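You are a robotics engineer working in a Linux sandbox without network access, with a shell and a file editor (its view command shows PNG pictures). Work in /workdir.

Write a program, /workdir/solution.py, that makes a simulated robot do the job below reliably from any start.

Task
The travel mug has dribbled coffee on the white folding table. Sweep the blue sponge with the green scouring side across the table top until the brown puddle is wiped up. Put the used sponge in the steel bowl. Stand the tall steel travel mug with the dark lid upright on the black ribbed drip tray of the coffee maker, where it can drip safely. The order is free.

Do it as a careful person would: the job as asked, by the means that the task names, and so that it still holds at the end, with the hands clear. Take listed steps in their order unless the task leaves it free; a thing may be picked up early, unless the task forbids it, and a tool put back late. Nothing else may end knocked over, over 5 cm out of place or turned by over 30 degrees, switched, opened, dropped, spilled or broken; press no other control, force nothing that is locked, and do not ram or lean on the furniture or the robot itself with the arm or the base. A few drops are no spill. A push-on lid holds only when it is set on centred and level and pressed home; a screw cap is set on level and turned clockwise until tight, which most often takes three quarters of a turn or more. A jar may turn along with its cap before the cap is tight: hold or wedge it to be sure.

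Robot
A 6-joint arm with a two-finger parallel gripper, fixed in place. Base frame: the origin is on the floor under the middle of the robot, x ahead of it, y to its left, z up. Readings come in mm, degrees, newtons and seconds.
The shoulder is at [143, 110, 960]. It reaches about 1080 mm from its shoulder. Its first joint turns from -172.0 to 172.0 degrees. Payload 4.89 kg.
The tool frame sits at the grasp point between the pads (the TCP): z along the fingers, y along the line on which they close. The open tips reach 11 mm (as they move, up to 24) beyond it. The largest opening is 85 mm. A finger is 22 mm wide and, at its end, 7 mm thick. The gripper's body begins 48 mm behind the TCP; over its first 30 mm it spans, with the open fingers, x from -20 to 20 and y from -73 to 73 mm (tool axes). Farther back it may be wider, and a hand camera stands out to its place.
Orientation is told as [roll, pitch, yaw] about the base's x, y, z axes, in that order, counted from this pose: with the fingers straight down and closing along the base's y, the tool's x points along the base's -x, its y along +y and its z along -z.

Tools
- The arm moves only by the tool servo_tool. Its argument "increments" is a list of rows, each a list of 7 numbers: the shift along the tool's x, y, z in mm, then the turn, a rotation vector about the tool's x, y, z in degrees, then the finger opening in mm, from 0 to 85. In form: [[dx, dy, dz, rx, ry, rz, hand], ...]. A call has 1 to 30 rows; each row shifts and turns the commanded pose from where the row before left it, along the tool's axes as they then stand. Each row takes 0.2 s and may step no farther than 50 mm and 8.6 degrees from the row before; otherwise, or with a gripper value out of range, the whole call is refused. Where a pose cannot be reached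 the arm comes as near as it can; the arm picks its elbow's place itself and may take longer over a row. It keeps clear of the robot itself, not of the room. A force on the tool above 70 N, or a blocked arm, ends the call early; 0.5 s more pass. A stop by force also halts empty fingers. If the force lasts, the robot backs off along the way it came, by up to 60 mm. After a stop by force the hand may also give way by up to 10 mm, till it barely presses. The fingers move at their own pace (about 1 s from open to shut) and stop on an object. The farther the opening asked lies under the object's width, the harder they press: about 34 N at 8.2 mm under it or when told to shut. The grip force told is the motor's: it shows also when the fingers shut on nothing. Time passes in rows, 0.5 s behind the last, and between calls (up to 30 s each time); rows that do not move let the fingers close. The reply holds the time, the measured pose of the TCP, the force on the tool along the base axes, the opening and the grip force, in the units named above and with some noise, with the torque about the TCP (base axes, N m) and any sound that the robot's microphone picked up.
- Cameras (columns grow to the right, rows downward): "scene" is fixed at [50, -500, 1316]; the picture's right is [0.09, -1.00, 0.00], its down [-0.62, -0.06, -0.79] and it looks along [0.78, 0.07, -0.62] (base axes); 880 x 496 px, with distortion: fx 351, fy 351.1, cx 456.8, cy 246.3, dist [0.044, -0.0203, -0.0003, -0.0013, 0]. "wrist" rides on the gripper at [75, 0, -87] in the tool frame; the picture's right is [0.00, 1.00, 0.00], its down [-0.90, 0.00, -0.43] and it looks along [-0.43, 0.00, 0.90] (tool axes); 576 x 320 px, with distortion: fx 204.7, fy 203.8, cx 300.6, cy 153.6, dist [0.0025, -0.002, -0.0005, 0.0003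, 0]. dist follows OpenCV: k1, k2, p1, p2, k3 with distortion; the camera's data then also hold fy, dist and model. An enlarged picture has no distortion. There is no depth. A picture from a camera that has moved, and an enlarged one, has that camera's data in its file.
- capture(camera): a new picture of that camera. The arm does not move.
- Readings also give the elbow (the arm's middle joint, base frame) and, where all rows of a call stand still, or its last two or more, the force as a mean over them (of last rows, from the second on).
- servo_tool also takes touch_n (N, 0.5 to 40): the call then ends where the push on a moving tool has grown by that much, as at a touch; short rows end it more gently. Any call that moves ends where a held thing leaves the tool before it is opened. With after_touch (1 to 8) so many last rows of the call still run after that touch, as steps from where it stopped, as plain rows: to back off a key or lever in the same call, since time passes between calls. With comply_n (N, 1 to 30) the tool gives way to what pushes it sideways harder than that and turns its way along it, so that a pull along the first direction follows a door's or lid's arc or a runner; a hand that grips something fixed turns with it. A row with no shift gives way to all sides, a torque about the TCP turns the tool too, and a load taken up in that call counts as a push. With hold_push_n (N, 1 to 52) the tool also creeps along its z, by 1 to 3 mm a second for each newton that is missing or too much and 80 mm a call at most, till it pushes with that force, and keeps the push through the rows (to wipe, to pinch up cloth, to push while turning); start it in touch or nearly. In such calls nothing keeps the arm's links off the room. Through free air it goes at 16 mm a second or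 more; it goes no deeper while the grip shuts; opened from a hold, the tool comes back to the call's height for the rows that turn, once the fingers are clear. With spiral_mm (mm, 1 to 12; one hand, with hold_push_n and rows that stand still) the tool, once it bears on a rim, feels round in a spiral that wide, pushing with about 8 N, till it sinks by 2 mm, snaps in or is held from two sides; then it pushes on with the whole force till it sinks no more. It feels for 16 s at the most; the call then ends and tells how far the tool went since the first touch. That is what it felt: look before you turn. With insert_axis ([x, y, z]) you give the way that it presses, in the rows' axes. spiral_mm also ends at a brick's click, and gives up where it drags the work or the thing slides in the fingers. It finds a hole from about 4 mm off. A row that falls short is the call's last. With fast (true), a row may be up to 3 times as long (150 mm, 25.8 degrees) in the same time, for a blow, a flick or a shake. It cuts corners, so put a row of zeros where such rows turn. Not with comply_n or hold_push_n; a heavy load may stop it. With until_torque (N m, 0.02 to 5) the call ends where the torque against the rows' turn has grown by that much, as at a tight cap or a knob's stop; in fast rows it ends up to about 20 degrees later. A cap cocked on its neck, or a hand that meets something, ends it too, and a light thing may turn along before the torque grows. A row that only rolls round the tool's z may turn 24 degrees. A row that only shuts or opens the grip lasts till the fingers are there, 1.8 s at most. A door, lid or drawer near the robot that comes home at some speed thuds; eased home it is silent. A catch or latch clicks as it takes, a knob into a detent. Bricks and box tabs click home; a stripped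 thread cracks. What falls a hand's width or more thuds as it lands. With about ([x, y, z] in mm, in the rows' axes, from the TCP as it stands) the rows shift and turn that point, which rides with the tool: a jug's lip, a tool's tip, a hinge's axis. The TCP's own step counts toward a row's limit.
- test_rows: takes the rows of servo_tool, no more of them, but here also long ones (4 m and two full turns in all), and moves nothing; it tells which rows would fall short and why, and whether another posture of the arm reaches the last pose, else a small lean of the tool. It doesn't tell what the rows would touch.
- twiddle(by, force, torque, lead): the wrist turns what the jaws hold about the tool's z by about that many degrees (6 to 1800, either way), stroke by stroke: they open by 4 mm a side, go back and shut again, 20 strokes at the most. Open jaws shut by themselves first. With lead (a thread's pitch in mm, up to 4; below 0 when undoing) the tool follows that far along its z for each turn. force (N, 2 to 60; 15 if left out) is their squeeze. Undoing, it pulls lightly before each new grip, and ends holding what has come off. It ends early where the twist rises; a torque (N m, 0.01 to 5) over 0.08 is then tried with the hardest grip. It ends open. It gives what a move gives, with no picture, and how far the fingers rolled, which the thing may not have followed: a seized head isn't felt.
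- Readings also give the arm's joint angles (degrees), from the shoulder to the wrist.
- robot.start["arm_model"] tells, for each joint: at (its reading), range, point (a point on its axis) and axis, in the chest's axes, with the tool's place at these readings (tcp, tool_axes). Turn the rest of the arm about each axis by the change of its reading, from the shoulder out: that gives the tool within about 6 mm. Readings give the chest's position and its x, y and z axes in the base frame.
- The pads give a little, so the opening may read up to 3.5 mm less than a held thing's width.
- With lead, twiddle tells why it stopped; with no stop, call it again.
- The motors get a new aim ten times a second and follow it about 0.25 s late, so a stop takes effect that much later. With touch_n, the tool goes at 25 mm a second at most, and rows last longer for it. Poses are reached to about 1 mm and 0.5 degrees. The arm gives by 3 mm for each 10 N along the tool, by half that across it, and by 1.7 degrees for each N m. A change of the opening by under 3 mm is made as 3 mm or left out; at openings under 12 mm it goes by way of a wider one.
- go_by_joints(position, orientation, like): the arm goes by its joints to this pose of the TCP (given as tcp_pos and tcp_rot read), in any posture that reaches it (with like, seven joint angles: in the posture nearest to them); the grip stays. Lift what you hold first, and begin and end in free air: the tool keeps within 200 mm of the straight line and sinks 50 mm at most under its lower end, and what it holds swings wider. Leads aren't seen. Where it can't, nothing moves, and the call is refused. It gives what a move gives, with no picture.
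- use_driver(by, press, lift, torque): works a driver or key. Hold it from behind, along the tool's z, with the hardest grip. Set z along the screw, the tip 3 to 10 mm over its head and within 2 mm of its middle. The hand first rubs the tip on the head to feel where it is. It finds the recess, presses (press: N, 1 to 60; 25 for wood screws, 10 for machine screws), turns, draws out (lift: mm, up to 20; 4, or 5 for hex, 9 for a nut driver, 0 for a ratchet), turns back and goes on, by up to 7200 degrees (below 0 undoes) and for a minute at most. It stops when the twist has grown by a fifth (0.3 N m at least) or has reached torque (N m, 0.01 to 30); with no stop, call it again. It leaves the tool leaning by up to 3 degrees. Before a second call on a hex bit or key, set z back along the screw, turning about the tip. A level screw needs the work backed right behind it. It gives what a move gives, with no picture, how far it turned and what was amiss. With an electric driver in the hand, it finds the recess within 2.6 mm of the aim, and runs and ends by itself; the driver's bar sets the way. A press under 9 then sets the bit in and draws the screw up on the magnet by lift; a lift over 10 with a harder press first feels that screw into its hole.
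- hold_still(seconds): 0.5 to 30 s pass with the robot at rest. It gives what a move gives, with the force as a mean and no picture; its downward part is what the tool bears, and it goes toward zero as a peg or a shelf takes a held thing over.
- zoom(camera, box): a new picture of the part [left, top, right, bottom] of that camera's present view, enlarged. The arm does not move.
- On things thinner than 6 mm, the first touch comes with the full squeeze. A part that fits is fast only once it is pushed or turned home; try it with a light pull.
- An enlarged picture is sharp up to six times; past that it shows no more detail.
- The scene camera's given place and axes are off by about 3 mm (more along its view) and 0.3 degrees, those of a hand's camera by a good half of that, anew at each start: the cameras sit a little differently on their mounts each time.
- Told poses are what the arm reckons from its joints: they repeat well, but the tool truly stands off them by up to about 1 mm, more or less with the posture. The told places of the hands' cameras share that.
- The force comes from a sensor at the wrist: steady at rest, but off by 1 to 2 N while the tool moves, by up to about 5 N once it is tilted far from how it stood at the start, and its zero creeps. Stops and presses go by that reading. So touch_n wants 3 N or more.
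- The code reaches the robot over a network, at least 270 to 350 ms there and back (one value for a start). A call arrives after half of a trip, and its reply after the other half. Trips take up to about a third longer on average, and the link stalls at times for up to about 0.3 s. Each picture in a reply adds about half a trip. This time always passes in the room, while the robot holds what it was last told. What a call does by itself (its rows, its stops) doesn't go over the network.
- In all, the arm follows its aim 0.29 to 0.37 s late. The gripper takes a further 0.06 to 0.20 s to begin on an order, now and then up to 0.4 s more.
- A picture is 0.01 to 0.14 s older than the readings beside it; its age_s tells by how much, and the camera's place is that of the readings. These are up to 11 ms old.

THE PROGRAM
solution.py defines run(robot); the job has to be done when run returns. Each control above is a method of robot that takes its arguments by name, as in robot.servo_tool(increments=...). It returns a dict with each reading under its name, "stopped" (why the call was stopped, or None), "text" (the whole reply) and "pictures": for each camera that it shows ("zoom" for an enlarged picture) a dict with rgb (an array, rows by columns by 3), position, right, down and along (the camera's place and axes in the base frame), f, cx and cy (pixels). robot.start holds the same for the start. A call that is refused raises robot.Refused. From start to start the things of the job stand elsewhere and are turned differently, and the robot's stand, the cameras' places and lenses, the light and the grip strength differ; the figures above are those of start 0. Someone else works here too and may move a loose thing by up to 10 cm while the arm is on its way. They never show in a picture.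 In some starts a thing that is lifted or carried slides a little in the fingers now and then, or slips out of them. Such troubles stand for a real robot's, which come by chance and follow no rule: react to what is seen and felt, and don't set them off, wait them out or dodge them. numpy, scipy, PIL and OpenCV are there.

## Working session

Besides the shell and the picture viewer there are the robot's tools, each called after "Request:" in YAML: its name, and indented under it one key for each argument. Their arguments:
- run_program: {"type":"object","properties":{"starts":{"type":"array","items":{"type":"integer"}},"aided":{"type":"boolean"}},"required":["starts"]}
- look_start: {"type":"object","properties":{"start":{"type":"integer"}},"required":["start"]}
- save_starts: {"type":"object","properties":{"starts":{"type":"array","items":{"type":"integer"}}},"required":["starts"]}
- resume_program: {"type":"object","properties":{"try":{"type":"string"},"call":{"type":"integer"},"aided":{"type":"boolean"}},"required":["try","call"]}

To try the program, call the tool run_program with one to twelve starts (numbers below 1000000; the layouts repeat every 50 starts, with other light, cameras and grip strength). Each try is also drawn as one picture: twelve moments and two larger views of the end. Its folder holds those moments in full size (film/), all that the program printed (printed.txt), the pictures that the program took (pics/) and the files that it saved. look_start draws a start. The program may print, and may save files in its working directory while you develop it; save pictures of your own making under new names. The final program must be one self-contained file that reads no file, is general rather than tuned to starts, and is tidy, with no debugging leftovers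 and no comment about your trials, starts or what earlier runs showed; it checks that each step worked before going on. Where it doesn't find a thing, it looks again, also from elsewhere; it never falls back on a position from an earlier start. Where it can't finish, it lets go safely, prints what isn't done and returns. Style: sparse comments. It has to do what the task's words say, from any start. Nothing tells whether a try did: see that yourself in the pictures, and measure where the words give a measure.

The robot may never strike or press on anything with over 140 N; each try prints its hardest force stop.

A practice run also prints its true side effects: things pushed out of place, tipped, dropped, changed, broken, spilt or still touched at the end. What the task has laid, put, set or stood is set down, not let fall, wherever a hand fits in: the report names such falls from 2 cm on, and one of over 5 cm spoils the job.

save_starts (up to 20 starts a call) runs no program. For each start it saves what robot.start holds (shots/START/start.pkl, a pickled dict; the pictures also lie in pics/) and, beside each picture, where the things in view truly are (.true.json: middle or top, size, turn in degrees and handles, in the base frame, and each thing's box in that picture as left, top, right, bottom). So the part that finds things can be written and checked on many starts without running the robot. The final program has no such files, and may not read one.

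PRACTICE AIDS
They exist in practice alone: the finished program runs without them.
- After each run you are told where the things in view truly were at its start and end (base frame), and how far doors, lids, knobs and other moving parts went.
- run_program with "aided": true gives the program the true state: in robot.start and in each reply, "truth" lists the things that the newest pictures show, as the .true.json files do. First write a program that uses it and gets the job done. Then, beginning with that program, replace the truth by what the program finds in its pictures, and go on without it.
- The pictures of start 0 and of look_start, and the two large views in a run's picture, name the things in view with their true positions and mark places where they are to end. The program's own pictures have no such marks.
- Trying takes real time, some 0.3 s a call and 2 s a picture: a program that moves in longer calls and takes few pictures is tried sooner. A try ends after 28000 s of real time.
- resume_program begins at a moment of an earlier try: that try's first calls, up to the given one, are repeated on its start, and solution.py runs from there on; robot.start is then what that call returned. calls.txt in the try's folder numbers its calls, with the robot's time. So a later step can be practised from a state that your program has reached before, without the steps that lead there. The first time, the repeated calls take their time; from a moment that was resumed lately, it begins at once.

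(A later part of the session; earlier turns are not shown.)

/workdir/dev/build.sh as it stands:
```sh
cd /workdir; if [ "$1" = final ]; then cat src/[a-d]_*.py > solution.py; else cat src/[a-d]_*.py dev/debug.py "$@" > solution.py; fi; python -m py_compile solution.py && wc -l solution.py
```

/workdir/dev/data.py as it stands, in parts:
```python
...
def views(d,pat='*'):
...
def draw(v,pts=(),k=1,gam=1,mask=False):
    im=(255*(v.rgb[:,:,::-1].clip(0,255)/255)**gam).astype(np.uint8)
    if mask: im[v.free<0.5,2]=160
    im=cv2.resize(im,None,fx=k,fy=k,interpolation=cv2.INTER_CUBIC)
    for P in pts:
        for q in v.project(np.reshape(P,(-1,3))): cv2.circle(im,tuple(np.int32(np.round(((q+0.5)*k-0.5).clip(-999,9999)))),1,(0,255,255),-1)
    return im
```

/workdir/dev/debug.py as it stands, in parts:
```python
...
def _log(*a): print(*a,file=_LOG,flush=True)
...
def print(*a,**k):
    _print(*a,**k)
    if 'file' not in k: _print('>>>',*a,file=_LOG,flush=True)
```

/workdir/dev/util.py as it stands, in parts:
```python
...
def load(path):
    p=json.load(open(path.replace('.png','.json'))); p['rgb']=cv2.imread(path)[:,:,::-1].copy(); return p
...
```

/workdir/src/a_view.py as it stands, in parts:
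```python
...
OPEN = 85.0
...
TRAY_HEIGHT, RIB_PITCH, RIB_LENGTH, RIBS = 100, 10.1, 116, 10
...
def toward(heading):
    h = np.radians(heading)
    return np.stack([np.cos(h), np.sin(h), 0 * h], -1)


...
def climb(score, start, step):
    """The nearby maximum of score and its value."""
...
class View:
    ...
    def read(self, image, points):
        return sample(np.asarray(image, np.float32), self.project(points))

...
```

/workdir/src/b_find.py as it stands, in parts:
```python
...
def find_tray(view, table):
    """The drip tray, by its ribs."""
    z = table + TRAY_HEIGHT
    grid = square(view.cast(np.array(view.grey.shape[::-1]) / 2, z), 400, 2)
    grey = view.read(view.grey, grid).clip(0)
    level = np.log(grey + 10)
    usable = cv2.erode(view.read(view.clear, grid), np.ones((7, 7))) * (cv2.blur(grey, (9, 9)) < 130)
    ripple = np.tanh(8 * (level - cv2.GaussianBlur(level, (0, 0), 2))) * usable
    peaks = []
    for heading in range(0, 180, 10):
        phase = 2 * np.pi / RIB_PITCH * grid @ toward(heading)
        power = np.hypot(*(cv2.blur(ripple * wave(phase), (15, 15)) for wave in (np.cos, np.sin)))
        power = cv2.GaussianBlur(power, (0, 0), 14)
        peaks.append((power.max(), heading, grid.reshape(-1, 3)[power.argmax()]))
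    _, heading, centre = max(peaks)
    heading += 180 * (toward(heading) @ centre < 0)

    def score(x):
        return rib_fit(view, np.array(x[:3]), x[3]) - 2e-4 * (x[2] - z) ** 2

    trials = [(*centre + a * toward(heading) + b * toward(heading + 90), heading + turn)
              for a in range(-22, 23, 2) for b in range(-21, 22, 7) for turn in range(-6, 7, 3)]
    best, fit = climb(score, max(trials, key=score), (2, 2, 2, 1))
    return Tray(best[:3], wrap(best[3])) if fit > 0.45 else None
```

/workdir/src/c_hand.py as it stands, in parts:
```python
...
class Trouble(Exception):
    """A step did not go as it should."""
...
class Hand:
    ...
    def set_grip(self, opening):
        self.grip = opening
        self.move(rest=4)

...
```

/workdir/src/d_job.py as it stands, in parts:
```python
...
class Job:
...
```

```bash
cd /workdir; python - <<'E'
p='src/b_find.py'; s=open(p).read()
s=s.replace("""    best, fit = climb(score, max(trials, key=score), (2, 2, 2, 1))
    return Tray""","""    first, _ = climb(score, max(trials, key=score), (2, 2, 2, 1))
    one_rib = np.r_[RIB_PITCH * toward(first[3]), 0]
    best, fit = max((climb(score, first + k * one_rib, (1, 1, 1, 1)) for k in (-1, 0, 1)), key=lambda c: c[1])
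    return Tray""")
open(p,'w').write(s)
E
cat dev/data.py dev/brief.sh dev/mug.sh; ls runs | tail -30; ls runs/$(ls runs | tail -1)
```

```text
import sys,glob,pickle,json,time; sys.path.insert(0,'/workdir/dev')
import numpy as np, cv2
for f in sorted(glob.glob('/workdir/src/[ab]_*.py')): exec(compile(open(f).read(),f,'exec'))
from util import sheet
np.set_printoptions(precision=1,suppress=True,linewidth=200)
def rot_of(rpy): return Rotation.from_euler('xyz',rpy,degrees=True).as_matrix()@DOWN
def views(d,pat='*'):
    out={}; bal=None; fs=sorted(glob.glob(d+'/v_*.pkl'),key=lambda f:int(f.split('/')[-1].split('_')[1]))
    import fnmatch
    for i,f in enumerate(fs):
        tag=f.split('/')[-1][2:-4]
        if i and not fnmatch.fnmatch(tag,pat): continue
        x=pickle.load(open(f,'rb')); p,T,pos,rot,gap,mount=x[:6]
        v=View(p,np.array(pos),rot_of(rot),gap,mount,bal); bal=v.balance; v.T=T; v.tag=tag
        if fnmatch.fnmatch(tag,pat): out[tag]=v
    return out
def draw(v,pts=(),k=1,gam=1,mask=False):
    im=(255*(v.rgb[:,:,::-1].clip(0,255)/255)**gam).astype(np.uint8)
    if mask: im[v.free<0.5,2]=160
    im=cv2.resize(im,None,fx=k,fy=k,interpolation=cv2.INTER_CUBIC)
    for P in pts:
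        for q in v.project(np.reshape(P,(-1,3))): cv2.circle(im,tuple(np.int32(np.round(((q+0.5)*k-0.5).clip(-999,9999)))),1,(0,255,255),-1)
    return im
# brief.sh dir [awk-start-pattern]
awk -v p="${2:-.}" '$0~p{f=1} f' $1/log.txt | grep -v "mug lid" | sed 's/ err \[[^]]*\]//; s/ q \[[^]]*\]//; s/  */ /g; s/array//g' | cut -c1-${3:-170}
for d in "$@"; do echo "== $d"; awk '/take_mug\/set_grip/{f=1} f' $d/log.txt | grep "## travel mug \[\|find_hang\|>>>\|TOUCH\|find_standing" | sed 's/.*## travel mug.*rel//; s/.*find_hang *\([^ ]*\).*/hang \1/; s/.*move.*\]  *err.*TOUCH/TOUCH/; s/.*find_standing mug_outline//; s/\] [0-9.]* s$/]/' | tr -s ' ' | tr '\n' ';' | cut -c1-900; echo; done
010_start22
011_start22
012_start22
013_start59
013_start60
013_start62
013_start63
014_start22
014_start52
014_start57
014_start68
014_start77
014_start78
015_start57
016_start51
016_start52
016_start53
016_start57
016_start59
016_start61
016_start64
016_start73
016_start75
016_start77
017_start54
017_start58
017_start65
017_start66
017_start73
017_start79
calls.txt
film
film.png
log.txt
pics
printed.txt
solution.py
v_00_survey.pkl
v_01_survey.pkl
v_02_survey.pkl
v_03_surveyZ.pkl
v_04_take_sponge.pkl
v_05_take_sponge.pkl
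v_06_inspect.pkl
v_07_inspectZ.pkl
v_08_inspect.pkl
v_09_inspectZ.pkl
v_10_inspect.pkl
v_11_inspectZ.pkl
v_12_inspect.pkl
v_13_inspectZ.pkl
v_14_bowl_stays.pkl
v_15_bowl_stays.pkl
v_16_sponge_in_bowl.pkl
v_17_sight_trayZ.pkl
v_18_mug_stays.pkl
v_19_mug_stays.pkl
v_20_mug_stays.pkl
v_21_mug_stays.pkl
v_22_mug_hang.pkl
v_23_mug_hang.pkl
v_24_stand_mug.pkl
```

```bash
cd /workdir; cat > dev/t_tray.py <<'E'
import sys; sys.path.insert(0,'/workdir/dev')
from data import *
for d in sorted(glob.glob('/workdir/runs/01[67]_*')):
    vs=views(d,'*[ys]Z'); vs={k:v for k,v in views(d,'*Z').items() if 'survey' in k or 'sight' in k}
    for k,v in vs.items():
        T=[t for n,t in v.T.items() if 'tray' in n]
        t0=time.process_time(); r=find_tray(v,720.)
        print(d[-11:],k,None if r is None else (r.centre-(np.array(T[0]['centre']) if T else 0), round(r.heading,1)),round(time.process_time()-t0,1))
E
python dev/t_tray.py 2>&1 | tail -50
```

```text
Traceback (most recent call last):
  File "/workdir/dev/t_tray.py", line 8, in <module>
    print(d[-11:],k,None if r is None else (r.centre-(np.array(T[0]['centre']) if T else 0), round(r.heading,1)),round(time.process_time()-t0,1))
                                                               ~~~~^^^^^^^^^^
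KeyError: 'centre'
```

```bash
cd /workdir; python - <<'E'
import pickle
x=pickle.load(open('runs/017_start65/v_03_surveyZ.pkl','rb'))
for k,v in x[1].items(): print(k,v)
E
```

```text
sponge {'name': 'sponge', 'centre': [546.0, -467.0, 736.0], 'corners': [[493.0, -477.0, 749.0], [535.0, -519.0, 723.0], [599.0, -456.0, 723.0], [557.0, -414.0, 723.0]], 'top_z': 752.0}
steel bowl {'name': 'steel bowl', 'centre': [851.0, -313.0, 760.0], 'size': [170.0, 162.0, 81.0], 'yaw': 174.0, 'tilt': 0, 'foot_top_z': [720.0, 801.0]}
travel mug {'name': 'travel mug', 'centre': [693.0, -594.0, 806.0], 'size': [86.0, 84.0, 160.0], 'yaw': 135.0, 'tilt': 0, 'foot_top_z': [726.0, 886.0]}
coffee maker drip tray {'name': 'coffee maker drip tray', 'top': [428.0, -795.0, 820.0], 'size': [70.0, 70.0], 'yaw': -135.0}
coffee maker lid {'name': 'coffee maker lid', 'centre': [426.0, -793.0, 1128.0], 'handles': [[367.0, -734.0, 1128.0]], 'moves': 'turns', 'axis': [0.71, 0.71, 0.0], 'pivot': [468.0, -835.0, 1142.0], 'now': -0.0, 'shut_open': [0.0, 80.0]}
travel mug lid {'name': 'travel mug lid', 'centre': [693.0, -594.0, 874.0], 'size': [77.0, 77.0, 30.0], 'yaw': 135.0, 'tilt': 0, 'foot_top_z': [859.0, 889.0]}
```

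```bash
cd /workdir; sed -i "s/T\[0\]\['centre'\]/T[0]['top']/" dev/t_tray.py; python dev/t_tray.py 2>&1 | tail -50
```

```text
016_start51 03_surveyZ (array([ 0.7, -1.1, -0.9]), np.float64(-45.3)) 0.8
016_start51 12_sight_trayZ (array([ 2.9, -1.7,  0.7]), np.float64(-45.1)) 0.8
016_start52 04_surveyZ None 0.5
016_start52 05_surveyZ None 0.7
016_start52 06_surveyZ None 0.8
016_start52 08_surveyZ None 0.6
016_start52 09_surveyZ (array([2.6, 0.5, 0.6]), np.float64(-45.4)) 0.6
016_start52 18_sight_trayZ (array([ 5. , -3.4, -1. ]), np.float64(-45.0)) 0.5
016_start53 04_surveyZ None 0.8
016_start53 05_surveyZ None 0.8
016_start53 06_surveyZ None 0.6
016_start53 08_surveyZ None 0.6
016_start53 09_surveyZ None 0.6
016_start53 10_surveyZ None 0.6
016_start53 12_surveyZ (array([ 3.4, -0.8, -2.2]), np.float64(-45.5)) 0.5
016_start53 21_sight_trayZ (array([ 3.4, -6.6, -3.1]), np.float64(-45.1)) 0.5
016_start57 03_surveyZ (array([ 3.1, -0.7, -3.7]), np.float64(-45.2)) 0.5
016_start57 12_sight_trayZ (array([ 0. , -1.6,  1.4]), np.float64(-44.6)) 0.5
016_start57 16_sight_trayZ (array([ 3.5, -5.4, -3.1]), np.float64(-45.1)) 0.5
016_start59 04_surveyZ (array([ 0.5, -2.5,  1.5]), np.float64(-46.1)) 0.5
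016_start59 13_sight_trayZ (array([ 4.6, -2.8, -0.6]), np.float64(-45.5)) 0.5
016_start61 03_surveyZ (array([ 1. , -2.7, -1.2]), np.float64(-45.2)) 0.5
016_start61 12_sight_trayZ (array([ 1.2, -3.4, -0.7]), np.float64(-45.0)) 0.5
016_start64 03_surveyZ (array([-0.4, -3.5, -3.8]), np.float64(-45.1)) 0.5
016_start64 12_sight_trayZ (array([ 3.8, -5.5, -1.8]), np.float64(-45.1)) 0.7
016_start73 04_surveyZ None 0.6
016_start73 05_surveyZ None 0.6
016_start73 06_surveyZ None 0.6
016_start73 08_surveyZ None 0.6
016_start73 09_surveyZ None 0.6
016_start73 10_surveyZ None 0.6
016_start73 12_surveyZ (array([ 3.8, -5.2, -1.9]), np.float64(-45.5)) 0.5
016_start73 21_sight_trayZ (array([ 4.8, -4. , -0.1]), np.float64(-45.0)) 0.6
016_start75 03_surveyZ (array([ 2.8, -4.9, -0. ]), np.float64(-44.8)) 0.9
016_start75 12_sight_trayZ (array([ 2.5, -6.7, -1.2]), np.float64(-45.2)) 0.9
016_start77 03_surveyZ (array([ 0.4, -2.1, -2.5]), np.float64(-45.5)) 0.9
016_start77 12_sight_trayZ (array([ 5. , -2.7, -1.3]), np.float64(-45.5)) 0.9
017_start54 03_surveyZ (array([ 0.4, -1.6, -1.7]), np.float64(-45.7)) 0.9
017_start54 18_sight_trayZ (array([ 3.2, -1.4,  0.4]), np.float64(-45.1)) 0.9
017_start58 03_surveyZ (array([ 2.6, -1.7, -1.3]), np.float64(-45.0)) 0.9
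017_start58 17_sight_trayZ (array([ 2. , -4.8, -1. ]), np.float64(-45.0)) 0.9
017_start65 03_surveyZ (array([ 0.7, -2.4,  0.1]), np.float64(-45.8)) 0.9
017_start65 18_sight_trayZ (array([ 1.8, -7.6, -0.5]), np.float64(-45.6)) 0.9
017_start66 03_surveyZ (array([ 2.3, -2.1, -0.5]), np.float64(-44.9)) 0.9
017_start66 19_sight_trayZ (array([ 3.8, -6.2, -1.4]), np.float64(-44.7)) 1.0
017_start73 03_surveyZ (array([ 2.6, -3.3, -0.6]), np.float64(-45.5)) 0.9
017_start73 17_sight_trayZ (array([ 4.6, -2.2,  0.9]), np.float64(-44.9)) 0.9
017_start79 03_surveyZ (array([ 2.1, -1.3, -2.2]), np.float64(-45.4)) 0.9
017_start79 17_sight_trayZ (array([ 4.7, -0.9,  0.2]), np.float64(-44.9)) 0.6
```

```bash
cd /workdir; cat > dev/hooks.py <<'E'

_H={'insp':0,'hang':0,'bowl':0}
def _drop(s):
    g=s.hand.grip; s.hand.set_grip(OPEN); s.hand.set_grip(g); _log('DROPPED'); raise Trouble('hook: dropped')
_ins=Job.inspect
def _inspect(s):
    r=_ins(s); _H['insp']+=1
    if _H['insp']==2: _drop(s)
    return r
Job.inspect=_inspect
_bs=Job.bowl_stays
def _bowl_stays(s):
    _H['bowl']+=1
    if _H['bowl']==1: _drop(s)
    return _bs(s)
Job.bowl_stays=_bowl_stays
_mh=Job.mug_hang
def _mug_hang(s,l):
    r=_mh(s,l); _H['hang']+=1
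    if _H['hang'] in (1,3): raise Trouble('hook: slid')
    return r
Job.mug_hang=_mug_hang
E
sh dev/build.sh dev/hooks.py
```

```text
1030 solution.py
```

Request:
run_program:
  starts: [62,63,68,72,77,60]
  aided: true

```text
start 62: the program ran to its end; ended at 547 s after 305 calls; force stops 0; side effects: sponge tipped; sponge was dropped, not set down; picture: runs/018_start62/film.png
truly, at the start (base frame, mm): sponge middle [361.0, -566.0, 736.0]; steel bowl middle [870.0, -349.0, 760.0], turned 128.0 degrees; travel mug middle [693.0, -523.0, 806.0], turned 135.0 degrees; coffee maker drip tray top [428.0, -724.0, 820.0], turned -135.0 degrees; coffee maker lid middle [426.0, -723.0, 1128.0], turned to -0.0 degrees (shut 0.0, open 80.0)
truly, at the end (base frame, mm): sponge middle [872.0, -353.0, 754.0]; steel bowl middle [870.0, -349.0, 760.0], turned 128.0 degrees; travel mug middle [428.0, -725.0, 900.0], turned 144.0 degrees; coffee maker drip tray top [428.0, -724.0, 820.0], turned -135.0 degrees; coffee maker lid middle [426.0, -723.0, 1128.0], turned to -0.0 degrees (shut 0.0, open 80.0); travel mug lid middle [428.0, -725.0, 968.0], turned 144.0 degrees; small cup key middle [532.0, -762.0, 1146.0], slid to -0.0 (shut 0.0, open 2.0); coffee pod middle [429.0, -660.0, 750.0], turned 135.0 degrees; pod coffee maker middle [433.0, -807.0, 971.0], turned -135.0 degrees; medium cup key middle [499.0, -795.0, 1146.0], slid to -0.0 (shut 0.0, open 2.0); coffee pod middle [379.0, -710.0, 750.0], turned 172.0 degrees; large cup key middle [466.0, -828.0, 1146.0], slid to -0.0 (shut 0.0, open 2.0); coffee maker power key middle [577.0, -795.0, 1146.0], slid to -0.0 (shut 0.0, open 2.0); silicone trivet middle [651.0, -523.0, 723.0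], turned 135.0 degrees
truly, parts that move: coffee maker lid turns from 0 (shut) to 80 (open) degrees: -0 at the start, -0 to -0 on the way, -0 at the end; small cup key slides from 0 (shut) to 2 (open) mm: -0 at the start, -0 to -0 on the way, -0 at the end; medium cup key slides from 0 (shut) to 2 (open) mm: -0 at the start, -0 to -0 on the way, -0 at the end; large cup key slides from 0 (shut) to 2 (open) mm: -0 at the start, -0 to -0 on the way, -0 at the end; coffee maker power key slides from 0 (shut) to 2 (open) mm: -0 at the start, -0 to -0 on the way, -0 at the end; pod drawer slides from 0 (shut) to 240 (open) mm: 0 at the start, 0 to 0 on the way, 0 at the end; microwave start key slides from 0 (shut) to 2 (open) mm: -0 at the start, -0 to -0 on the way, -0 at the end; microwave time dial turns from 0 (shut) to 270 (open) degrees: 0 at the start, 0 to 0 on the way, 0 at the end
Trouble: hook: dropped
Trouble: hook: dropped
Trouble: hook: slid
Trouble: hook: slid
Done.

start 63: the program ran to its end; ended at 494 s after 265 calls; force stops 0; side effects: sponge tipped; sponge was dropped, not set down; picture: runs/018_start63/film.png
truly, at the start (base frame, mm): sponge middle [247.0, -575.0, 736.0]; steel bowl middle [873.0, -316.0, 760.0], turned 175.0 degrees; travel mug middle [622.0, -523.0, 806.0], turned 135.0 degrees; coffee maker drip tray top [357.0, -724.0, 820.0], turned -135.0 degrees; microwave time dial middle [863.0, -1.0, 892.0], turned to 0.0 degrees (shut 0.0, open 270.0); microwave start key middle [848.0, -23.0, 812.0], slid to -0.0 (shut 0.0, open 2.0)
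truly, at the end (base frame, mm): sponge middle [875.0, -318.0, 755.0]; steel bowl middle [873.0, -316.0, 760.0], turned 175.0 degrees; travel mug middle [355.0, -727.0, 900.0], turned 134.0 degrees; coffee maker drip tray top [357.0, -724.0, 820.0], turned -135.0 degrees; coffee maker lid middle [356.0, -723.0, 1128.0], turned to -0.0 degrees (shut 0.0, open 80.0); travel mug lid middle [355.0, -727.0, 968.0], turned 134.0 degrees; small cup key middle [462.0, -762.0, 1146.0], slid to -0.0 (shut 0.0, open 2.0); coffee pod middle [358.0, -660.0, 750.0], turned 135.0 degrees; medium cup key middle [428.0, -795.0, 1146.0], slid to -0.0 (shut 0.0, open 2.0); pod coffee maker middle [363.0, -807.0, 971.0], turned -135.0 degrees; coffee maker power key middle [506.0, -795.0, 1146.0], slid to -0.0 (shut 0.0, open 2.0); silicone trivet middle [580.0, -523.0, 723.0], turned 135.0 degrees; large cup key middle [395.0, -828.0, 1146.0], slid to -0.0 (shut 0.0, open 2.0); coffee pod middle [308.0, -710.0, 750.0], turned 172.0 degrees
truly, parts that move: microwave time dial turns from 0 (shut) to 270 (open) degrees: 0 at the start, 0 to 0 on the way, 0 at the end; microwave start key slides from 0 (shut) to 2 (open) mm: -0 at the start, -0 to -0 on the way, -0 at the end; coffee maker lid turns from 0 (shut) to 80 (open) degrees: -0 at the start, -0 to -0 on the way, -0 at the end; small cup key slides from 0 (shut) to 2 (open) mm: -0 at the start, -0 to -0 on the way, -0 at the end; medium cup key slides from 0 (shut) to 2 (open) mm: -0 at the start, -0 to -0 on the way, -0 at the end; large cup key slides from 0 (shut) to 2 (open) mm: -0 at the start, -0 to -0 on the way, -0 at the end; coffee maker power key slides from 0 (shut) to 2 (open) mm: -0 at the start, -0 to -0 on the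 way, -0 at the end; pod drawer slides from 0 (shut) to 240 (open) mm: 0 at the start, 0 to 0 on the way, 0 at the end
Trouble: hook: dropped
Trouble: hook: dropped
Trouble: hook: slid
Trouble: hook: slid
Done.

start 68: the program ran to its end; ended at 481 s after 264 calls; force stops 0; side effects: sponge tipped; sponge was dropped, not set down; picture: runs/018_start68/film.png
truly, at the start (base frame, mm): sponge middle [269.0, -634.0, 736.0]; steel bowl middle [764.0, -439.0, 760.0], turned 88.0 degrees; travel mug middle [622.0, -594.0, 806.0], turned 135.0 degrees; coffee maker drip tray top [357.0, -795.0, 820.0], turned -135.0 degrees; coffee maker lid middle [356.0, -793.0, 1128.0], turned to -0.0 degrees (shut 0.0, open 80.0)
truly, at the end (base frame, mm): sponge middle [766.0, -442.0, 755.0]; steel bowl middle [764.0, -439.0, 760.0], turned 88.0 degrees; travel mug middle [358.0, -796.0, 900.0], turned 136.0 degrees; coffee maker drip tray top [357.0, -795.0, 820.0], turned -135.0 degrees; coffee maker lid middle [356.0, -793.0, 1128.0], turned to -0.0 degrees (shut 0.0, open 80.0); travel mug lid middle [358.0, -796.0, 968.0], turned 136.0 degrees; small cup key middle [462.0, -832.0, 1146.0], slid to -0.0 (shut 0.0, open 2.0); coffee pod middle [358.0, -730.0, 750.0], turned 135.0 degrees; silicone trivet middle [580.0, -594.0, 723.0], turned 135.0 degrees; pod coffee maker middle [363.0, -878.0, 971.0], turned -135.0 degrees; medium cup key middle [428.0, -866.0, 1146.0], slid to -0.0 (shut 0.0, open 2.0); coffee pod middle [308.0, -781.0, 750.0], turned 172.0 degrees; coffee maker power key middle [506.0, -866.0, 1146.0], slid to -0.0 (shut 0.0, open 2.0)
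truly, parts that move: coffee maker lid turns from 0 (shut) to 80 (open) degrees: -0 at the start, -0 to -0 on the way, -0 at the end; microwave time dial turns from 0 (shut) to 270 (open) degrees: 0 at the start, 0 to 0 on the way, 0 at the end; microwave start key slides from 0 (shut) to 2 (open) mm: -0 at the start, -0 to -0 on the way, -0 at the end; pod drawer slides from 0 (shut) to 240 (open) mm: 0 at the start, 0 to 0 on the way, 0 at the end; microwave stop key slides from 0 (shut) to 2 (open) mm: -0 at the start, -0 to -0 on the way, -0 at the end; small cup key slides from 0 (shut) to 2 (open) mm: -0 at the start, -0 to -0 on the way, -0 at the end; medium cup key slides from 0 (shut) to 2 (open) mm: -0 at the start, -0 to -0 on the way, -0 at the end; coffee maker power key slides from 0 (shut) to 2 (open) mm: -0 at the start, -0 to -0 on the way, -0 at the end
Trouble: hook: dropped
Trouble: hook: dropped
Trouble: hook: slid
Trouble: hook: slid
Done.

start 72: the program ran to its end; ended at 1425 s after 774 calls; force stops 0; side effects: sponge tipped; sponge was dropped, not set down; picture: runs/018_start72/film.png
truly, at the start (base frame, mm): sponge middle [330.0, -595.0, 736.0]; steel bowl middle [839.0, -456.0, 760.0], turned 138.0 degrees; travel mug middle [658.0, -559.0, 806.0], turned 135.0 degrees; coffee maker drip tray top [393.0, -760.0, 820.0], turned -135.0 degrees; coffee maker lid middle [391.0, -758.0, 1128.0], turned to -0.0 degrees (shut 0.0, open 80.0); small cup key middle [497.0, -797.0, 1146.0], slid to -0.0 (shut 0.0, open 2.0); pod coffee maker middle [398.0, -842.0, 971.0], turned -135.0 degrees; coffee pod middle [394.0, -695.0, 750.0], turned 135.0 degrees; coffee pod middle [344.0, -745.0, 750.0], turned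 172.0 degrees; travel mug lid middle [658.0, -559.0, 874.0], turned 135.0 degrees; coffee pod middle [293.0, -795.0, 750.0], turned -151.0 degrees
truly, at the end (base frame, mm): sponge middle [841.0, -459.0, 755.0]; steel bowl middle [839.0, -456.0, 760.0], turned 138.0 degrees; travel mug middle [392.0, -759.0, 900.0], turned 144.0 degrees; coffee maker drip tray top [393.0, -760.0, 820.0], turned -135.0 degrees; coffee maker lid middle [391.0, -758.0, 1128.0], turned to -0.0 degrees (shut 0.0, open 80.0); travel mug lid middle [392.0, -759.0, 968.0], turned 144.0 degrees; small cup key middle [497.0, -797.0, 1146.0], slid to -0.0 (shut 0.0, open 2.0); coffee pod middle [394.0, -695.0, 750.0], turned 135.0 degrees; pod coffee maker middle [398.0, -842.0, 971.0], turned -135.0 degrees; silicone trivet middle [615.0, -559.0, 723.0], turned 135.0 degrees; coffee pod middle [344.0, -745.0, 750.0], turned 172.0 degrees
truly, parts that move: coffee maker lid turns from 0 (shut) to 80 (open) degrees: -0 at the start, -0 to -0 on the way, -0 at the end; small cup key slides from 0 (shut) to 2 (open) mm: -0 at the start, -0 to -0 on the way, -0 at the end; microwave time dial turns from 0 (shut) to 270 (open) degrees: 0 at the start, 0 to 0 on the way, 0 at the end; pod drawer slides from 0 (shut) to 240 (open) mm: 0 at the start, 0 to 0 on the way, 0 at the end; microwave start key slides from 0 (shut) to 2 (open) mm: -0 at the start, -0 to -0 on the way, -0 at the end; microwave stop key slides from 0 (shut) to 2 (open) mm: -0 at the start, -0 to -0 on the way, -0 at the end
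Trouble: hook: dropped
Trouble: hook: dropped
Trouble: the bowl does not keep its place
Trouble: the bowl does not keep its place
Trouble: the bowl does not keep its place
Trouble: the bowl does not keep its place
Trouble: the bowl does not keep its place
Trouble: hook: slid
Trouble: hook: slid
Done.

start 77: the program ran to its end; ended at 415 s after 224 calls; force stops 0; side effects: sponge tipped; sponge was dropped, not set down; picture: runs/018_start77/film.png
truly, at the start (base frame, mm): sponge middle [368.0, -612.0, 736.0]; steel bowl middle [948.0, -371.0, 760.0], turned -117.0 degrees; travel mug middle [693.0, -594.0, 806.0], turned 135.0 degrees; coffee maker drip tray top [428.0, -795.0, 820.0], turned -135.0 degrees; microwave time dial middle [933.0, -72.0, 892.0], turned to 0.0 degrees (shut 0.0, open 270.0)
truly, at the end (base frame, mm): sponge middle [956.0, -382.0, 754.0]; steel bowl middle [949.0, -372.0, 760.0], turned -117.0 degrees; travel mug middle [428.0, -794.0, 900.0], turned 134.0 degrees; coffee maker drip tray top [428.0, -795.0, 820.0], turned -135.0 degrees; travel mug lid middle [428.0, -794.0, 968.0], turned 134.0 degrees; coffee maker lid middle [426.0, -793.0, 1128.0], turned to -0.0 degrees (shut 0.0, open 80.0); coffee pod middle [429.0, -730.0, 750.0], turned 135.0 degrees; small cup key middle [532.0, -832.0, 1146.0], slid to -0.0 (shut 0.0, open 2.0); medium cup key middle [499.0, -866.0, 1146.0], slid to -0.0 (shut 0.0, open 2.0); pod coffee maker middle [433.0, -878.0, 971.0], turned -135.0 degrees; coffee pod middle [379.0, -781.0, 750.0], turned 172.0 degrees; silicone trivet middle [651.0, -594.0, 723.0], turned 135.0 degrees
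truly, parts that move: microwave time dial turns from 0 (shut) to 270 (open) degrees: 0 at the start, 0 to 0 on the way, 0 at the end; coffee maker lid turns from 0 (shut) to 80 (open) degrees: -0 at the start, -0 to -0 on the way, -0 at the end; small cup key slides from 0 (shut) to 2 (open) mm: -0 at the start, -0 to -0 on the way, -0 at the end; pod drawer slides from 0 (shut) to 240 (open) mm: 0 at the start, 0 to 0 on the way, 0 at the end; microwave start key slides from 0 (shut) to 2 (open) mm: -0 at the start, -0 to -0 on the way, -0 at the end; microwave stop key slides from 0 (shut) to 2 (open) mm: -0 at the start, -0 to -0 on the way, -0 at the end; microwave door turns from 0 (shut) to 95 (open) degrees: 0 at the start, 0 to 0 on the way, 0 at the end; medium cup key slides from 0 (shut) to 2 (open) mm: -0 at the start, -0 to -0 on the way, -0 at the end
Trouble: hook: dropped
Trouble: hook: dropped
Trouble: hook: slid
Trouble: hook: slid
Done.

start 60: the program ran to its end; ended at 449 s after 240 calls; force stops 0; side effects: sponge tipped; sponge was dropped, not set down; picture: runs/018_start60/film.png
truly, at the start (base frame, mm): sponge middle [268.0, -515.0, 736.0]; steel bowl middle [892.0, -402.0, 760.0], turned -169.0 degrees; travel mug middle [658.0, -559.0, 806.0], turned 135.0 degrees; coffee maker drip tray top [393.0, -760.0, 820.0], turned -135.0 degrees; coffee maker lid middle [391.0, -758.0, 1128.0], turned to -0.0 degrees (shut 0.0, open 80.0)
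truly, at the end (base frame, mm): sponge middle [894.0, -406.0, 755.0]; steel bowl middle [892.0, -402.0, 760.0], turned -169.0 degrees; travel mug middle [393.0, -761.0, 900.0], turned 136.0 degrees; coffee maker drip tray top [393.0, -760.0, 820.0], turned -135.0 degrees; coffee maker lid middle [391.0, -758.0, 1128.0], turned to -0.0 degrees (shut 0.0, open 80.0); travel mug lid middle [393.0, -761.0, 968.0], turned 136.0 degrees; small cup key middle [497.0, -797.0, 1146.0], slid to -0.0 (shut 0.0, open 2.0); coffee pod middle [394.0, -695.0, 750.0], turned 135.0 degrees; medium cup key middle [464.0, -830.0, 1146.0], slid to -0.0 (shut 0.0, open 2.0); pod coffee maker middle [398.0, -842.0, 971.0], turned -135.0 degrees; silicone trivet middle [615.0, -559.0, 723.0], turned 135.0 degrees; coffee pod middle [344.0, -745.0, 750.0], turned 172.0 degrees
truly, parts that move: coffee maker lid turns from 0 (shut) to 80 (open) degrees: -0 at the start, -0 to -0 on the way, -0 at the end; microwave time dial turns from 0 (shut) to 270 (open) degrees: 0 at the start, 0 to 0 on the way, 0 at the end; pod drawer slides from 0 (shut) to 240 (open) mm: 0 at the start, 0 to 0 on the way, 0 at the end; microwave start key slides from 0 (shut) to 2 (open) mm: -0 at the start, -0 to -0 on the way, -0 at the end; microwave stop key slides from 0 (shut) to 2 (open) mm: -0 at the start, -0 to -0 on the way, -0 at the end; small cup key slides from 0 (shut) to 2 (open) mm: -0 at the start, -0 to -0 on the way, -0 at the end; medium cup key slides from 0 (shut) to 2 (open) mm: -0 at the start, -0 to -0 on the way, -0 at the end
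Trouble: hook: dropped
Trouble: hook: dropped
Trouble: hook: slid
Trouble: hook: slid
Done.
```

```bash
cd /workdir; for s in 62 63 68 72 77 60; do echo == $s; grep -n "DROPPED\|find_sponge\|>>>" runs/018_start$s/log.txt | cut -c1-150 | head -30; done
```

```text
== 62
13:    find_sponge  [array([ 359.3, -563.8,  719.3]), 119.84, [90, 60, 32]] [0.89, 0.89, 0.73] 0.1 s
21:    find_sponge  [array([ 360.9, -566.5,  719.3]), 119.89, [90, 60, 32]] [0.92, 0.92, 0.73] 0.2 s
55:DROPPED
56:>>> Trouble: hook: dropped
62:    find_sponge  [array([ 582.3, -320.8,  719.3]), 253.65, [90, 60, 32]] [0.88, 0.88, 0.76] 0.1 s
66:    find_sponge  [array([ 585.5, -320.7,  719.3]), 253.99, [90, 60, 32]] [0.92, 0.92, 0.73] 0.1 s
120:DROPPED
121:>>> Trouble: hook: dropped
131:    find_sponge  [array([ 820. , -206.1,  719.3]), 58.39, [90, 60, 32]] [0.89, 0.89, 0.88] 0.2 s
135:    find_sponge  [array([ 817. , -205.7,  719.3]), 60.03, [90, 60, 32]] [0.89, 0.89, 0.74] 0.1 s
272:>>> Trouble: hook: slid
310:>>> Trouble: hook: slid
363:>>> Done.
== 63
13:    find_sponge  [array([ 246.6, -573.2,  720.3]), 136.02, [90, 60, 32]] [0.89, 0.89, 0.73] 0.1 s
21:    find_sponge  [array([ 246.9, -574.8,  720.3]), 135.86, [90, 60, 32]] [0.93, 0.93, 0.74] 0.2 s
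55:DROPPED
56:>>> Trouble: hook: dropped
62:    find_sponge  [array([ 557.7, -351.7,  720.3]), 82.38, [90, 60, 32]] [0.88, 0.88, 0.78] 0.2 s
66:    find_sponge  [array([ 558.6, -349.5,  720.3]), 262.55, [90, 60, 32]] [0.93, 0.93, 0.75] 0.1 s
120:DROPPED
121:>>> Trouble: hook: dropped
131:    find_sponge  [array([ 790.4, -173.3,  720.3]), 72.66, [90, 60, 32]] [0.91, 0.91, 0.9] 0.4 s
135:    find_sponge  [array([ 788.7, -174. ,  720.3]), 255.52, [90, 60, 32]] [0.91, 0.91, 0.75] 0.3 s
230:>>> Trouble: hook: slid
268:>>> Trouble: hook: slid
324:>>> Done.
== 68
13:    find_sponge  [array([ 268.8, -632.2,  721.3]), 177.11, [90, 60, 32]] [0.89, 0.89, 0.81] 0.2 s
21:    find_sponge  [array([ 269.5, -634.4,  721.3]), 175.06, [90, 60, 32]] [0.93, 0.93, 0.78] 0.2 s
56:DROPPED
57:>>> Trouble: hook: dropped
63:    find_sponge  [array([ 588.5, -263.2,  721.3]), 235.73, [90, 60, 32]] [0.88, 0.88, 0.81] 0.2 s
67:    find_sponge  [array([ 589.6, -263.2,  721.3]), 235.96, [90, 60, 32]] [0.93, 0.93, 0.72] 0.2 s
121:DROPPED
122:>>> Trouble: hook: dropped
132:    find_sponge  [array([ 668. , -283.7,  721.3]), 128.08, [90, 60, 32]] [0.89, 0.89, 0.77] 0.2 s
136:    find_sponge  [array([ 669.1, -281.4,  721.3]), 130.07, [90, 60, 32]] [0.9, 0.9, 0.73] 0.1 s
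234:>>> Trouble: hook: slid
270:>>> Trouble: hook: slid
325:>>> Done.
== 72
13:    find_sponge  [array([ 330.2, -594.4,  718.7]), 224.89, [90, 60, 32]] [0.9, 0.9, 0.8] 0.1 s
21:    find_sponge  [array([ 332.4, -593.4,  718.7]), 224.11, [90, 60, 32]] [0.92, 0.92, 0.87] 0.2 s
56:DROPPED
57:>>> Trouble: hook: dropped
63:    find_sponge  [array([ 515.3, -395.1,  718.7]), 239.41, [90, 60, 32]] [0.89, 0.89, 0.76] 0.2 s
67:    find_sponge  [array([ 516.1, -396.4,  718.7]), 60.77, [90, 60, 32]] [0.91, 0.91, 0.73] 0.2 s
122:DROPPED
123:>>> Trouble: hook: dropped
133:    find_sponge  [array([ 738.1, -283.5,  718.7]), 121.16, [90, 60, 32]] [0.89, 0.89, 0.76] 0.1 s
137:    find_sponge  [array([ 736.3, -279.1,  718.7]), 122.83, [90, 60, 32]] [0.87, 0.87, 0.74] 0.2 s
235:>>> Trouble: the bowl does not keep its place
339:>>> Trouble: the bowl does not keep its place
443:>>> Trouble: the bowl does not keep its place
547:>>> Trouble: the bowl does not keep its place
651:>>> Trouble: the bowl does not keep its place
779:>>> Trouble: hook: slid
815:>>> Trouble: hook: slid
870:>>> Done.
== 77
13:    find_sponge  [array([ 365.6, -606.2,  722.2]), 96.73, [90, 60, 32]] [0.89, 0.89, 0.77] 0.1 s
21:    find_sponge  [array([ 367.8, -610. ,  722.2]), 97.32, [90, 60, 32]] [0.93, 0.93, 0.72] 0.2 s
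55:DROPPED
56:>>> Trouble: hook: dropped
62:    find_sponge  [array([ 592.9, -364.2,  722.2]), 88.69, [90, 60, 32]] [0.86, 0.86, 0.76] 0.2 s
66:    find_sponge  [array([ 595.9, -365.6,  722.2]), 268.56, [90, 60, 32]] [0.92, 0.92, 0.72] 0.2 s
120:DROPPED
121:>>> Trouble: hook: dropped
131:    find_sponge  [array([ 889.3, -219.8,  722.2]), 43.48, [90, 60, 32]] [0.9, 0.9, 0.84] 0.2 s
135:    find_sponge  [array([ 891.3, -221.3,  722.2]), 44.87, [90, 60, 32]] [0.91, 0.91, 0.74] 0.2 s
189:>>> Trouble: hook: slid
227:>>> Trouble: hook: slid
280:>>> Done.
== 60
13:    find_sponge  [array([ 267.1, -512.6,  721.8]), 14.05, [90, 60, 32]] [0.9, 0.9, 0.71] 0.2 s
21:    find_sponge  [array([ 267.8, -515.4,  721.8]), 193.89, [90, 60, 32]] [0.93, 0.93, 0.74] 0.2 s
55:DROPPED
56:>>> Trouble: hook: dropped
62:    find_sponge  [array([ 582.5, -231.5,  721.8]), 251.37, [90, 60, 32]] [0.88, 0.88, 0.79] 0.1 s
66:    find_sponge  [array([ 583.6, -231.4,  721.8]), 251.06, [90, 60, 32]] [0.92, 0.92, 0.73] 0.1 s
120:DROPPED
121:>>> Trouble: hook: dropped
131:    find_sponge  [array([ 791.6, -302.1,  721.8]), 181.77, [90, 60, 32]] [0.9, 0.9, 0.76] 0.2 s
135:    find_sponge  [array([ 790.5, -301. ,  721.8]), 180.16, [90, 60, 32]] [0.92, 0.92, 0.72] 0.1 s
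206:>>> Trouble: hook: slid
244:>>> Trouble: hook: slid
299:>>> Done.
```

View /workdir/runs/018_start72/film.png

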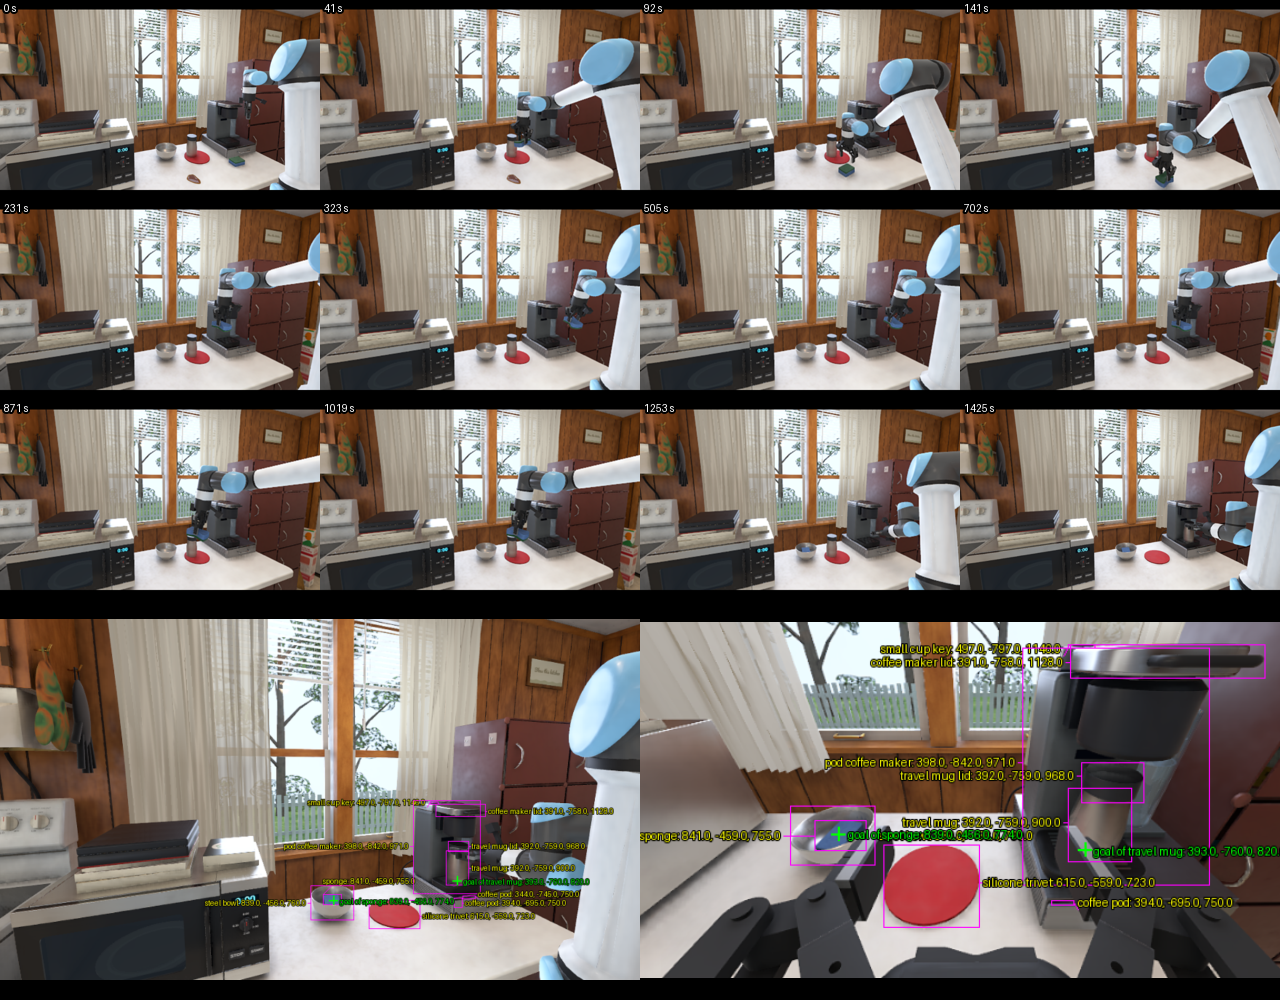

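```bash
cd /workdir; sed -n '118,240p' runs/018_start72/log.txt | grep -v "mug lid" | sed 's/ err \[[^]]*\]//; s/ q \[[^]]*\]//; s/  */ /g; s/array//g' | cut -c1-150 | head -75
```

```text
 move stow_sponge/travel 1 [ 791.1 -374.1 910.4] F [-0.6 0. 0.2] gap 42.4 5.9 t 172.0 
 ## sponge [ 735. -281. 736.] rel [-123.5 -0.5 164.4] 
 move _drop/set_grip 0 [ 791. -374.2 910.5] err F [-0.4 0.3 0.9] gap 85.1 0.1 t 174.4 
 move _drop/set_grip 0 [ 791. -374.2 910.5] err F [-0.7 0.1 0.5] gap 42.4 0.1 t 176.9 
DROPPED
>>> Trouble: hook: dropped
 move persist/recover 0 [ 791. -374.2 910.5] err F [-0.3 -0.1 0.4] gap 42.4 0.0 t 178.3 
 move let_go/set_grip 0 [ 791. -374.2 910.5] err F [-0.4 0. 0.6] gap 85.1 0.0 t 180.6 
 move let_go/shift_by 1 [ 785.7 -367. 1010.5] F [-0.2 0. 0.1] gap 85.1 0.0 t 183.2 
 roomiest bowl_approach 89.7 z [ 5. -7. -100.] x -58
 move stow_sponge/travel 1 [ 790.8 -373.7 910.4] F [-0.1 0.9 1. ] gap 85.1 0.1 t 185.4 
 look 17 sponge_in_bowl [-0.33, 0.68, 0.69] 85.1
 find_standing bowl_outline [ 840.2 -456.7 722.5] [0.45, 0.18, 0.13, 0.14] 0.3 s
 move survey/travel 1 [ 528.6 -152.5 1090.3] F [0. 0. 0.1] gap 85.1 0.1 t 192.7 
 look 18 survey [0.02, -0.11, 0.26] 85.1
 find_sponge [([ 738.1, -283.5, 718.7]), 121.16, [90, 60, 32]] [0.89, 0.89, 0.76] 0.1 s
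 roomiest sponge_grasp 82.8 z [ 0. -0. -100.] x 121
 move take_sponge/travel 1 [ 737.3 -284.4 821.6] F [-0.6 0.2 0.2] gap 85.1 0.1 t 198.3 
 look 19 take_sponge [-0.43, 0.15, 0.11] 85.1
 find_sponge [([ 736.3, -279.1, 718.7]), 122.83, [90, 60, 32]] [0.87, 0.87, 0.74] 0.2 s
 roomiest sponge_grasp 87.2 z [ 0. -0. -100.] x 123
 move take_sponge/travel 1 [ 735.7 -279.1 821.9] F [-0.1 0. -0.4] gap 76.0 0.0 t 202.2 
 move stow_sponge/take_sponge 1 [ 735.9 -279.6 751.1] F [0.3 0.5 0.6] gap 76.0 0.0 t 206.4 
 ## sponge [ 737. -281. 736.] rel [-1.1 -0.4 17.7] 
 move take_sponge/set_grip 0 [ 736.7 -279.8 753.7] err F [-0.3 0.2 4.9] gap 42.9 7.9 t 208.8 
 ## sponge [ 736. -280. 798.] rel [-0.9 -0.5 23.8] 
 move stow_sponge/take_sponge 1 [ 735.9 -278.9 821.8] F [ 0.4 -0.1 -0.9] gap 42.4 5.9 t 211.0 
 roomiest bowl_approach 104.9 z [ 5. -7. -100.] x -59
 ## sponge [ 790. -377. 890.] rel [-1.6 0.5 23.1] 
 move stow_sponge/travel 1 [ 790.1 -376.4 913.2] F [-0.3 0.3 -0.2] gap 42.4 6.0 t 217.2 
 look 20 bowl_stays [-0.32, 0.19, -0.19] 42.4
 find_standing bowl_outline None [0.16, 0.15, 0.15, 0.15] 0.3 s
 ## sponge [ 533. -154. 1068.] rel [-1. -0.2 23.6] 
 move survey/travel 1 [ 529. -152.6 1091.2] F [0. 0.2 0. ] gap 42.4 6.1 t 224.5 
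 look 21 survey [0.19, -0.1, -0.08] 42.4
 find_standing bowl_outline None [0.21, 0.31, 0.17, 0.19] 0.7 s
 ## sponge [ 434. -340. 1066.] rel [-0.8 0.1 23.1] 
 move survey/travel 1 [ 432. -338.6 1089. ] F [ 0.3 0. -0.3] gap 42.4 6.1 t 229.9 
 look 22 survey [0.19, 0.25, -0.04] 42.4
 find_standing bowl_outline None [0.19, 0.2, 0.31, 0.16] 1.4 s
 ## sponge [ 262. -493. 1068.] rel [-1.4 0.1 23.3] 
 move survey/travel 1 [ 258.3 -486.2 1090. ] F [-1.5 0.3 0.6] gap 42.4 5.9 t 236.4 
 look 23 survey [-1.28, 0.16, 0.72] 42.4
 find_standing bowl_outline [ 838.2 -454.1 721.3] [0.48, 0.15, 0.15, 0.12] 1.4 s
 roomiest bowl_approach 104.5 z [ 5. -7. -100.] x -58
 ## sponge [ 789. -372. 889.] rel [-1.3 0.4 22.8] 
 move stow_sponge/travel 1 [ 789. -371.2 911.8] F [-0.4 0.5 0.3] gap 42.4 5.5 t 245.8 
 look 24 bowl_stays [-0.32, 0.21, 0.32] 42.4
 find_standing bowl_outline None [0.2, 0.2, 0.16, 0.16] 0.3 s
 ## sponge [ 532. -155. 1067.] rel [-1.1 -0. 23.9] 
 move survey/travel 1 [ 527.8 -153.9 1090.5] F [ 0.3 -0.3 -0.3] gap 42.4 6.0 t 253.3 
 look 25 survey [0.08, -0.39, -0.3] 42.4
 find_standing bowl_outline None [0.21, 0.19, 0.3, 0.17] 0.8 s
 ## sponge [ 435. -340. 1067.] rel [-1.1 -0.3 23.6] 
 move survey/travel 1 [ 433. -338. 1090.5] F [-0.3 0.1 0.2] gap 42.4 6.0 t 259.1 
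 look 26 survey [-0.16, 0.05, 0.17] 42.4
 find_standing bowl_outline None [0.19, 0.2, 0.3, 0.17] 1.2 s
 ## sponge [ 262. -492. 1067.] rel [-0.3 0.2 23.5] 
 move survey/travel 1 [ 258.6 -486. 1089.5] F [-1.4 0. 0.5] gap 42.4 5.9 t 265.4 
 look 27 survey [-1.35, -0.07, 0.7] 42.4
 find_standing bowl_outline [ 837.9 -454.1 720.8] [0.48, 0.16, 0.14, 0.13] 1.3 s
 roomiest bowl_approach 104.3 z [ 5. -7. -100.] x -58
 ## sponge [ 787. -372. 887.] rel [-1.8 0.8 23.5] 
 move stow_sponge/travel 1 [ 787.6 -371.4 910.6] F [-0.3 0.3 0.3] gap 42.4 6.2 t 274.8 
 look 28 bowl_stays [-0.39, 0.47, 0.21] 42.4
 find_standing bowl_outline None [0.21, 0.22, 0.18, 0.16] 0.4 s
 ## sponge [ 533. -153. 1068.] rel [-0.5 0.4 24.1] 
 move survey/travel 1 [ 529.3 -152.4 1091.8] F [ 0.1 0. -0.2] gap 42.4 5.4 t 282.3 
 look 29 survey [0.13, 0.1, -0.04] 42.4
 find_standing bowl_outline None [0.21, 0.31, 0.19, 0.18] 0.5 s
 ## sponge [ 435. -340. 1066.] rel [-0.7 -0.1 23.7] 
 move survey/travel 1 [ 433.2 -338.6 1089.6] F [0.3 0.3 0. ] gap 42.4 6.1 t 287.6 
 look 30 survey [0.19, 0.22, 0.09] 42.4
 find_standing bowl_outline None [0.15, 0.31, 0.17, 0.18] 1.4 s
 ## sponge [ 262. -492. 1068.] rel [-0.5 0.2 23.1] 
```

```bash
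cd /workdir; cat > dev/t1.py <<'E'
import sys; sys.path.insert(0,'/workdir/dev')
from data import *
ims=[]
for d,p in (('018_start72','20_*'),('018_start72','22_*'),('018_start62','*bowl_stays'),('018_start68','*in_bowl')):
    vs=views('/workdir/runs/'+d,p)
    for k,v in list(vs.items())[-1:]:
        im=draw(v); ims.append(im)
        r,g,b=np.moveaxis(v.rgb+2,2,0)
        m=im.copy(); m[(b>1.5*r)&(b>1.15*g)]=(255,0,255); m[v.green]=(0,255,255); ims.append(m)
        sp=v.spongy>0.8; print(k,np.percentile((b/r)[sp&~v.green],[5,25,50,75]),np.percentile((b/g)[sp&~v.green],[5,25,50,75]))
np.set_printoptions(precision=2)
cv2.imwrite('/workdir/pics/t1.png',np.vstack([np.hstack(ims[i:i+2]) for i in range(0,len(ims),2)]))
E
python dev/t1.py
```

```text
20_bowl_stays [1.6 2.  2.1 2.1] [1.3 1.5 1.5 1.5]
22_survey [1.8 1.9 2.  2. ] [1.4 1.4 1.4 1.5]
41_bowl_stays [1.9 2.1 2.2 2.2] [1.4 1.5 1.5 1.6]
32_sponge_in_bowl [1.8 2.  2.1 2.1] [1.4 1.5 1.5 1.5]
```

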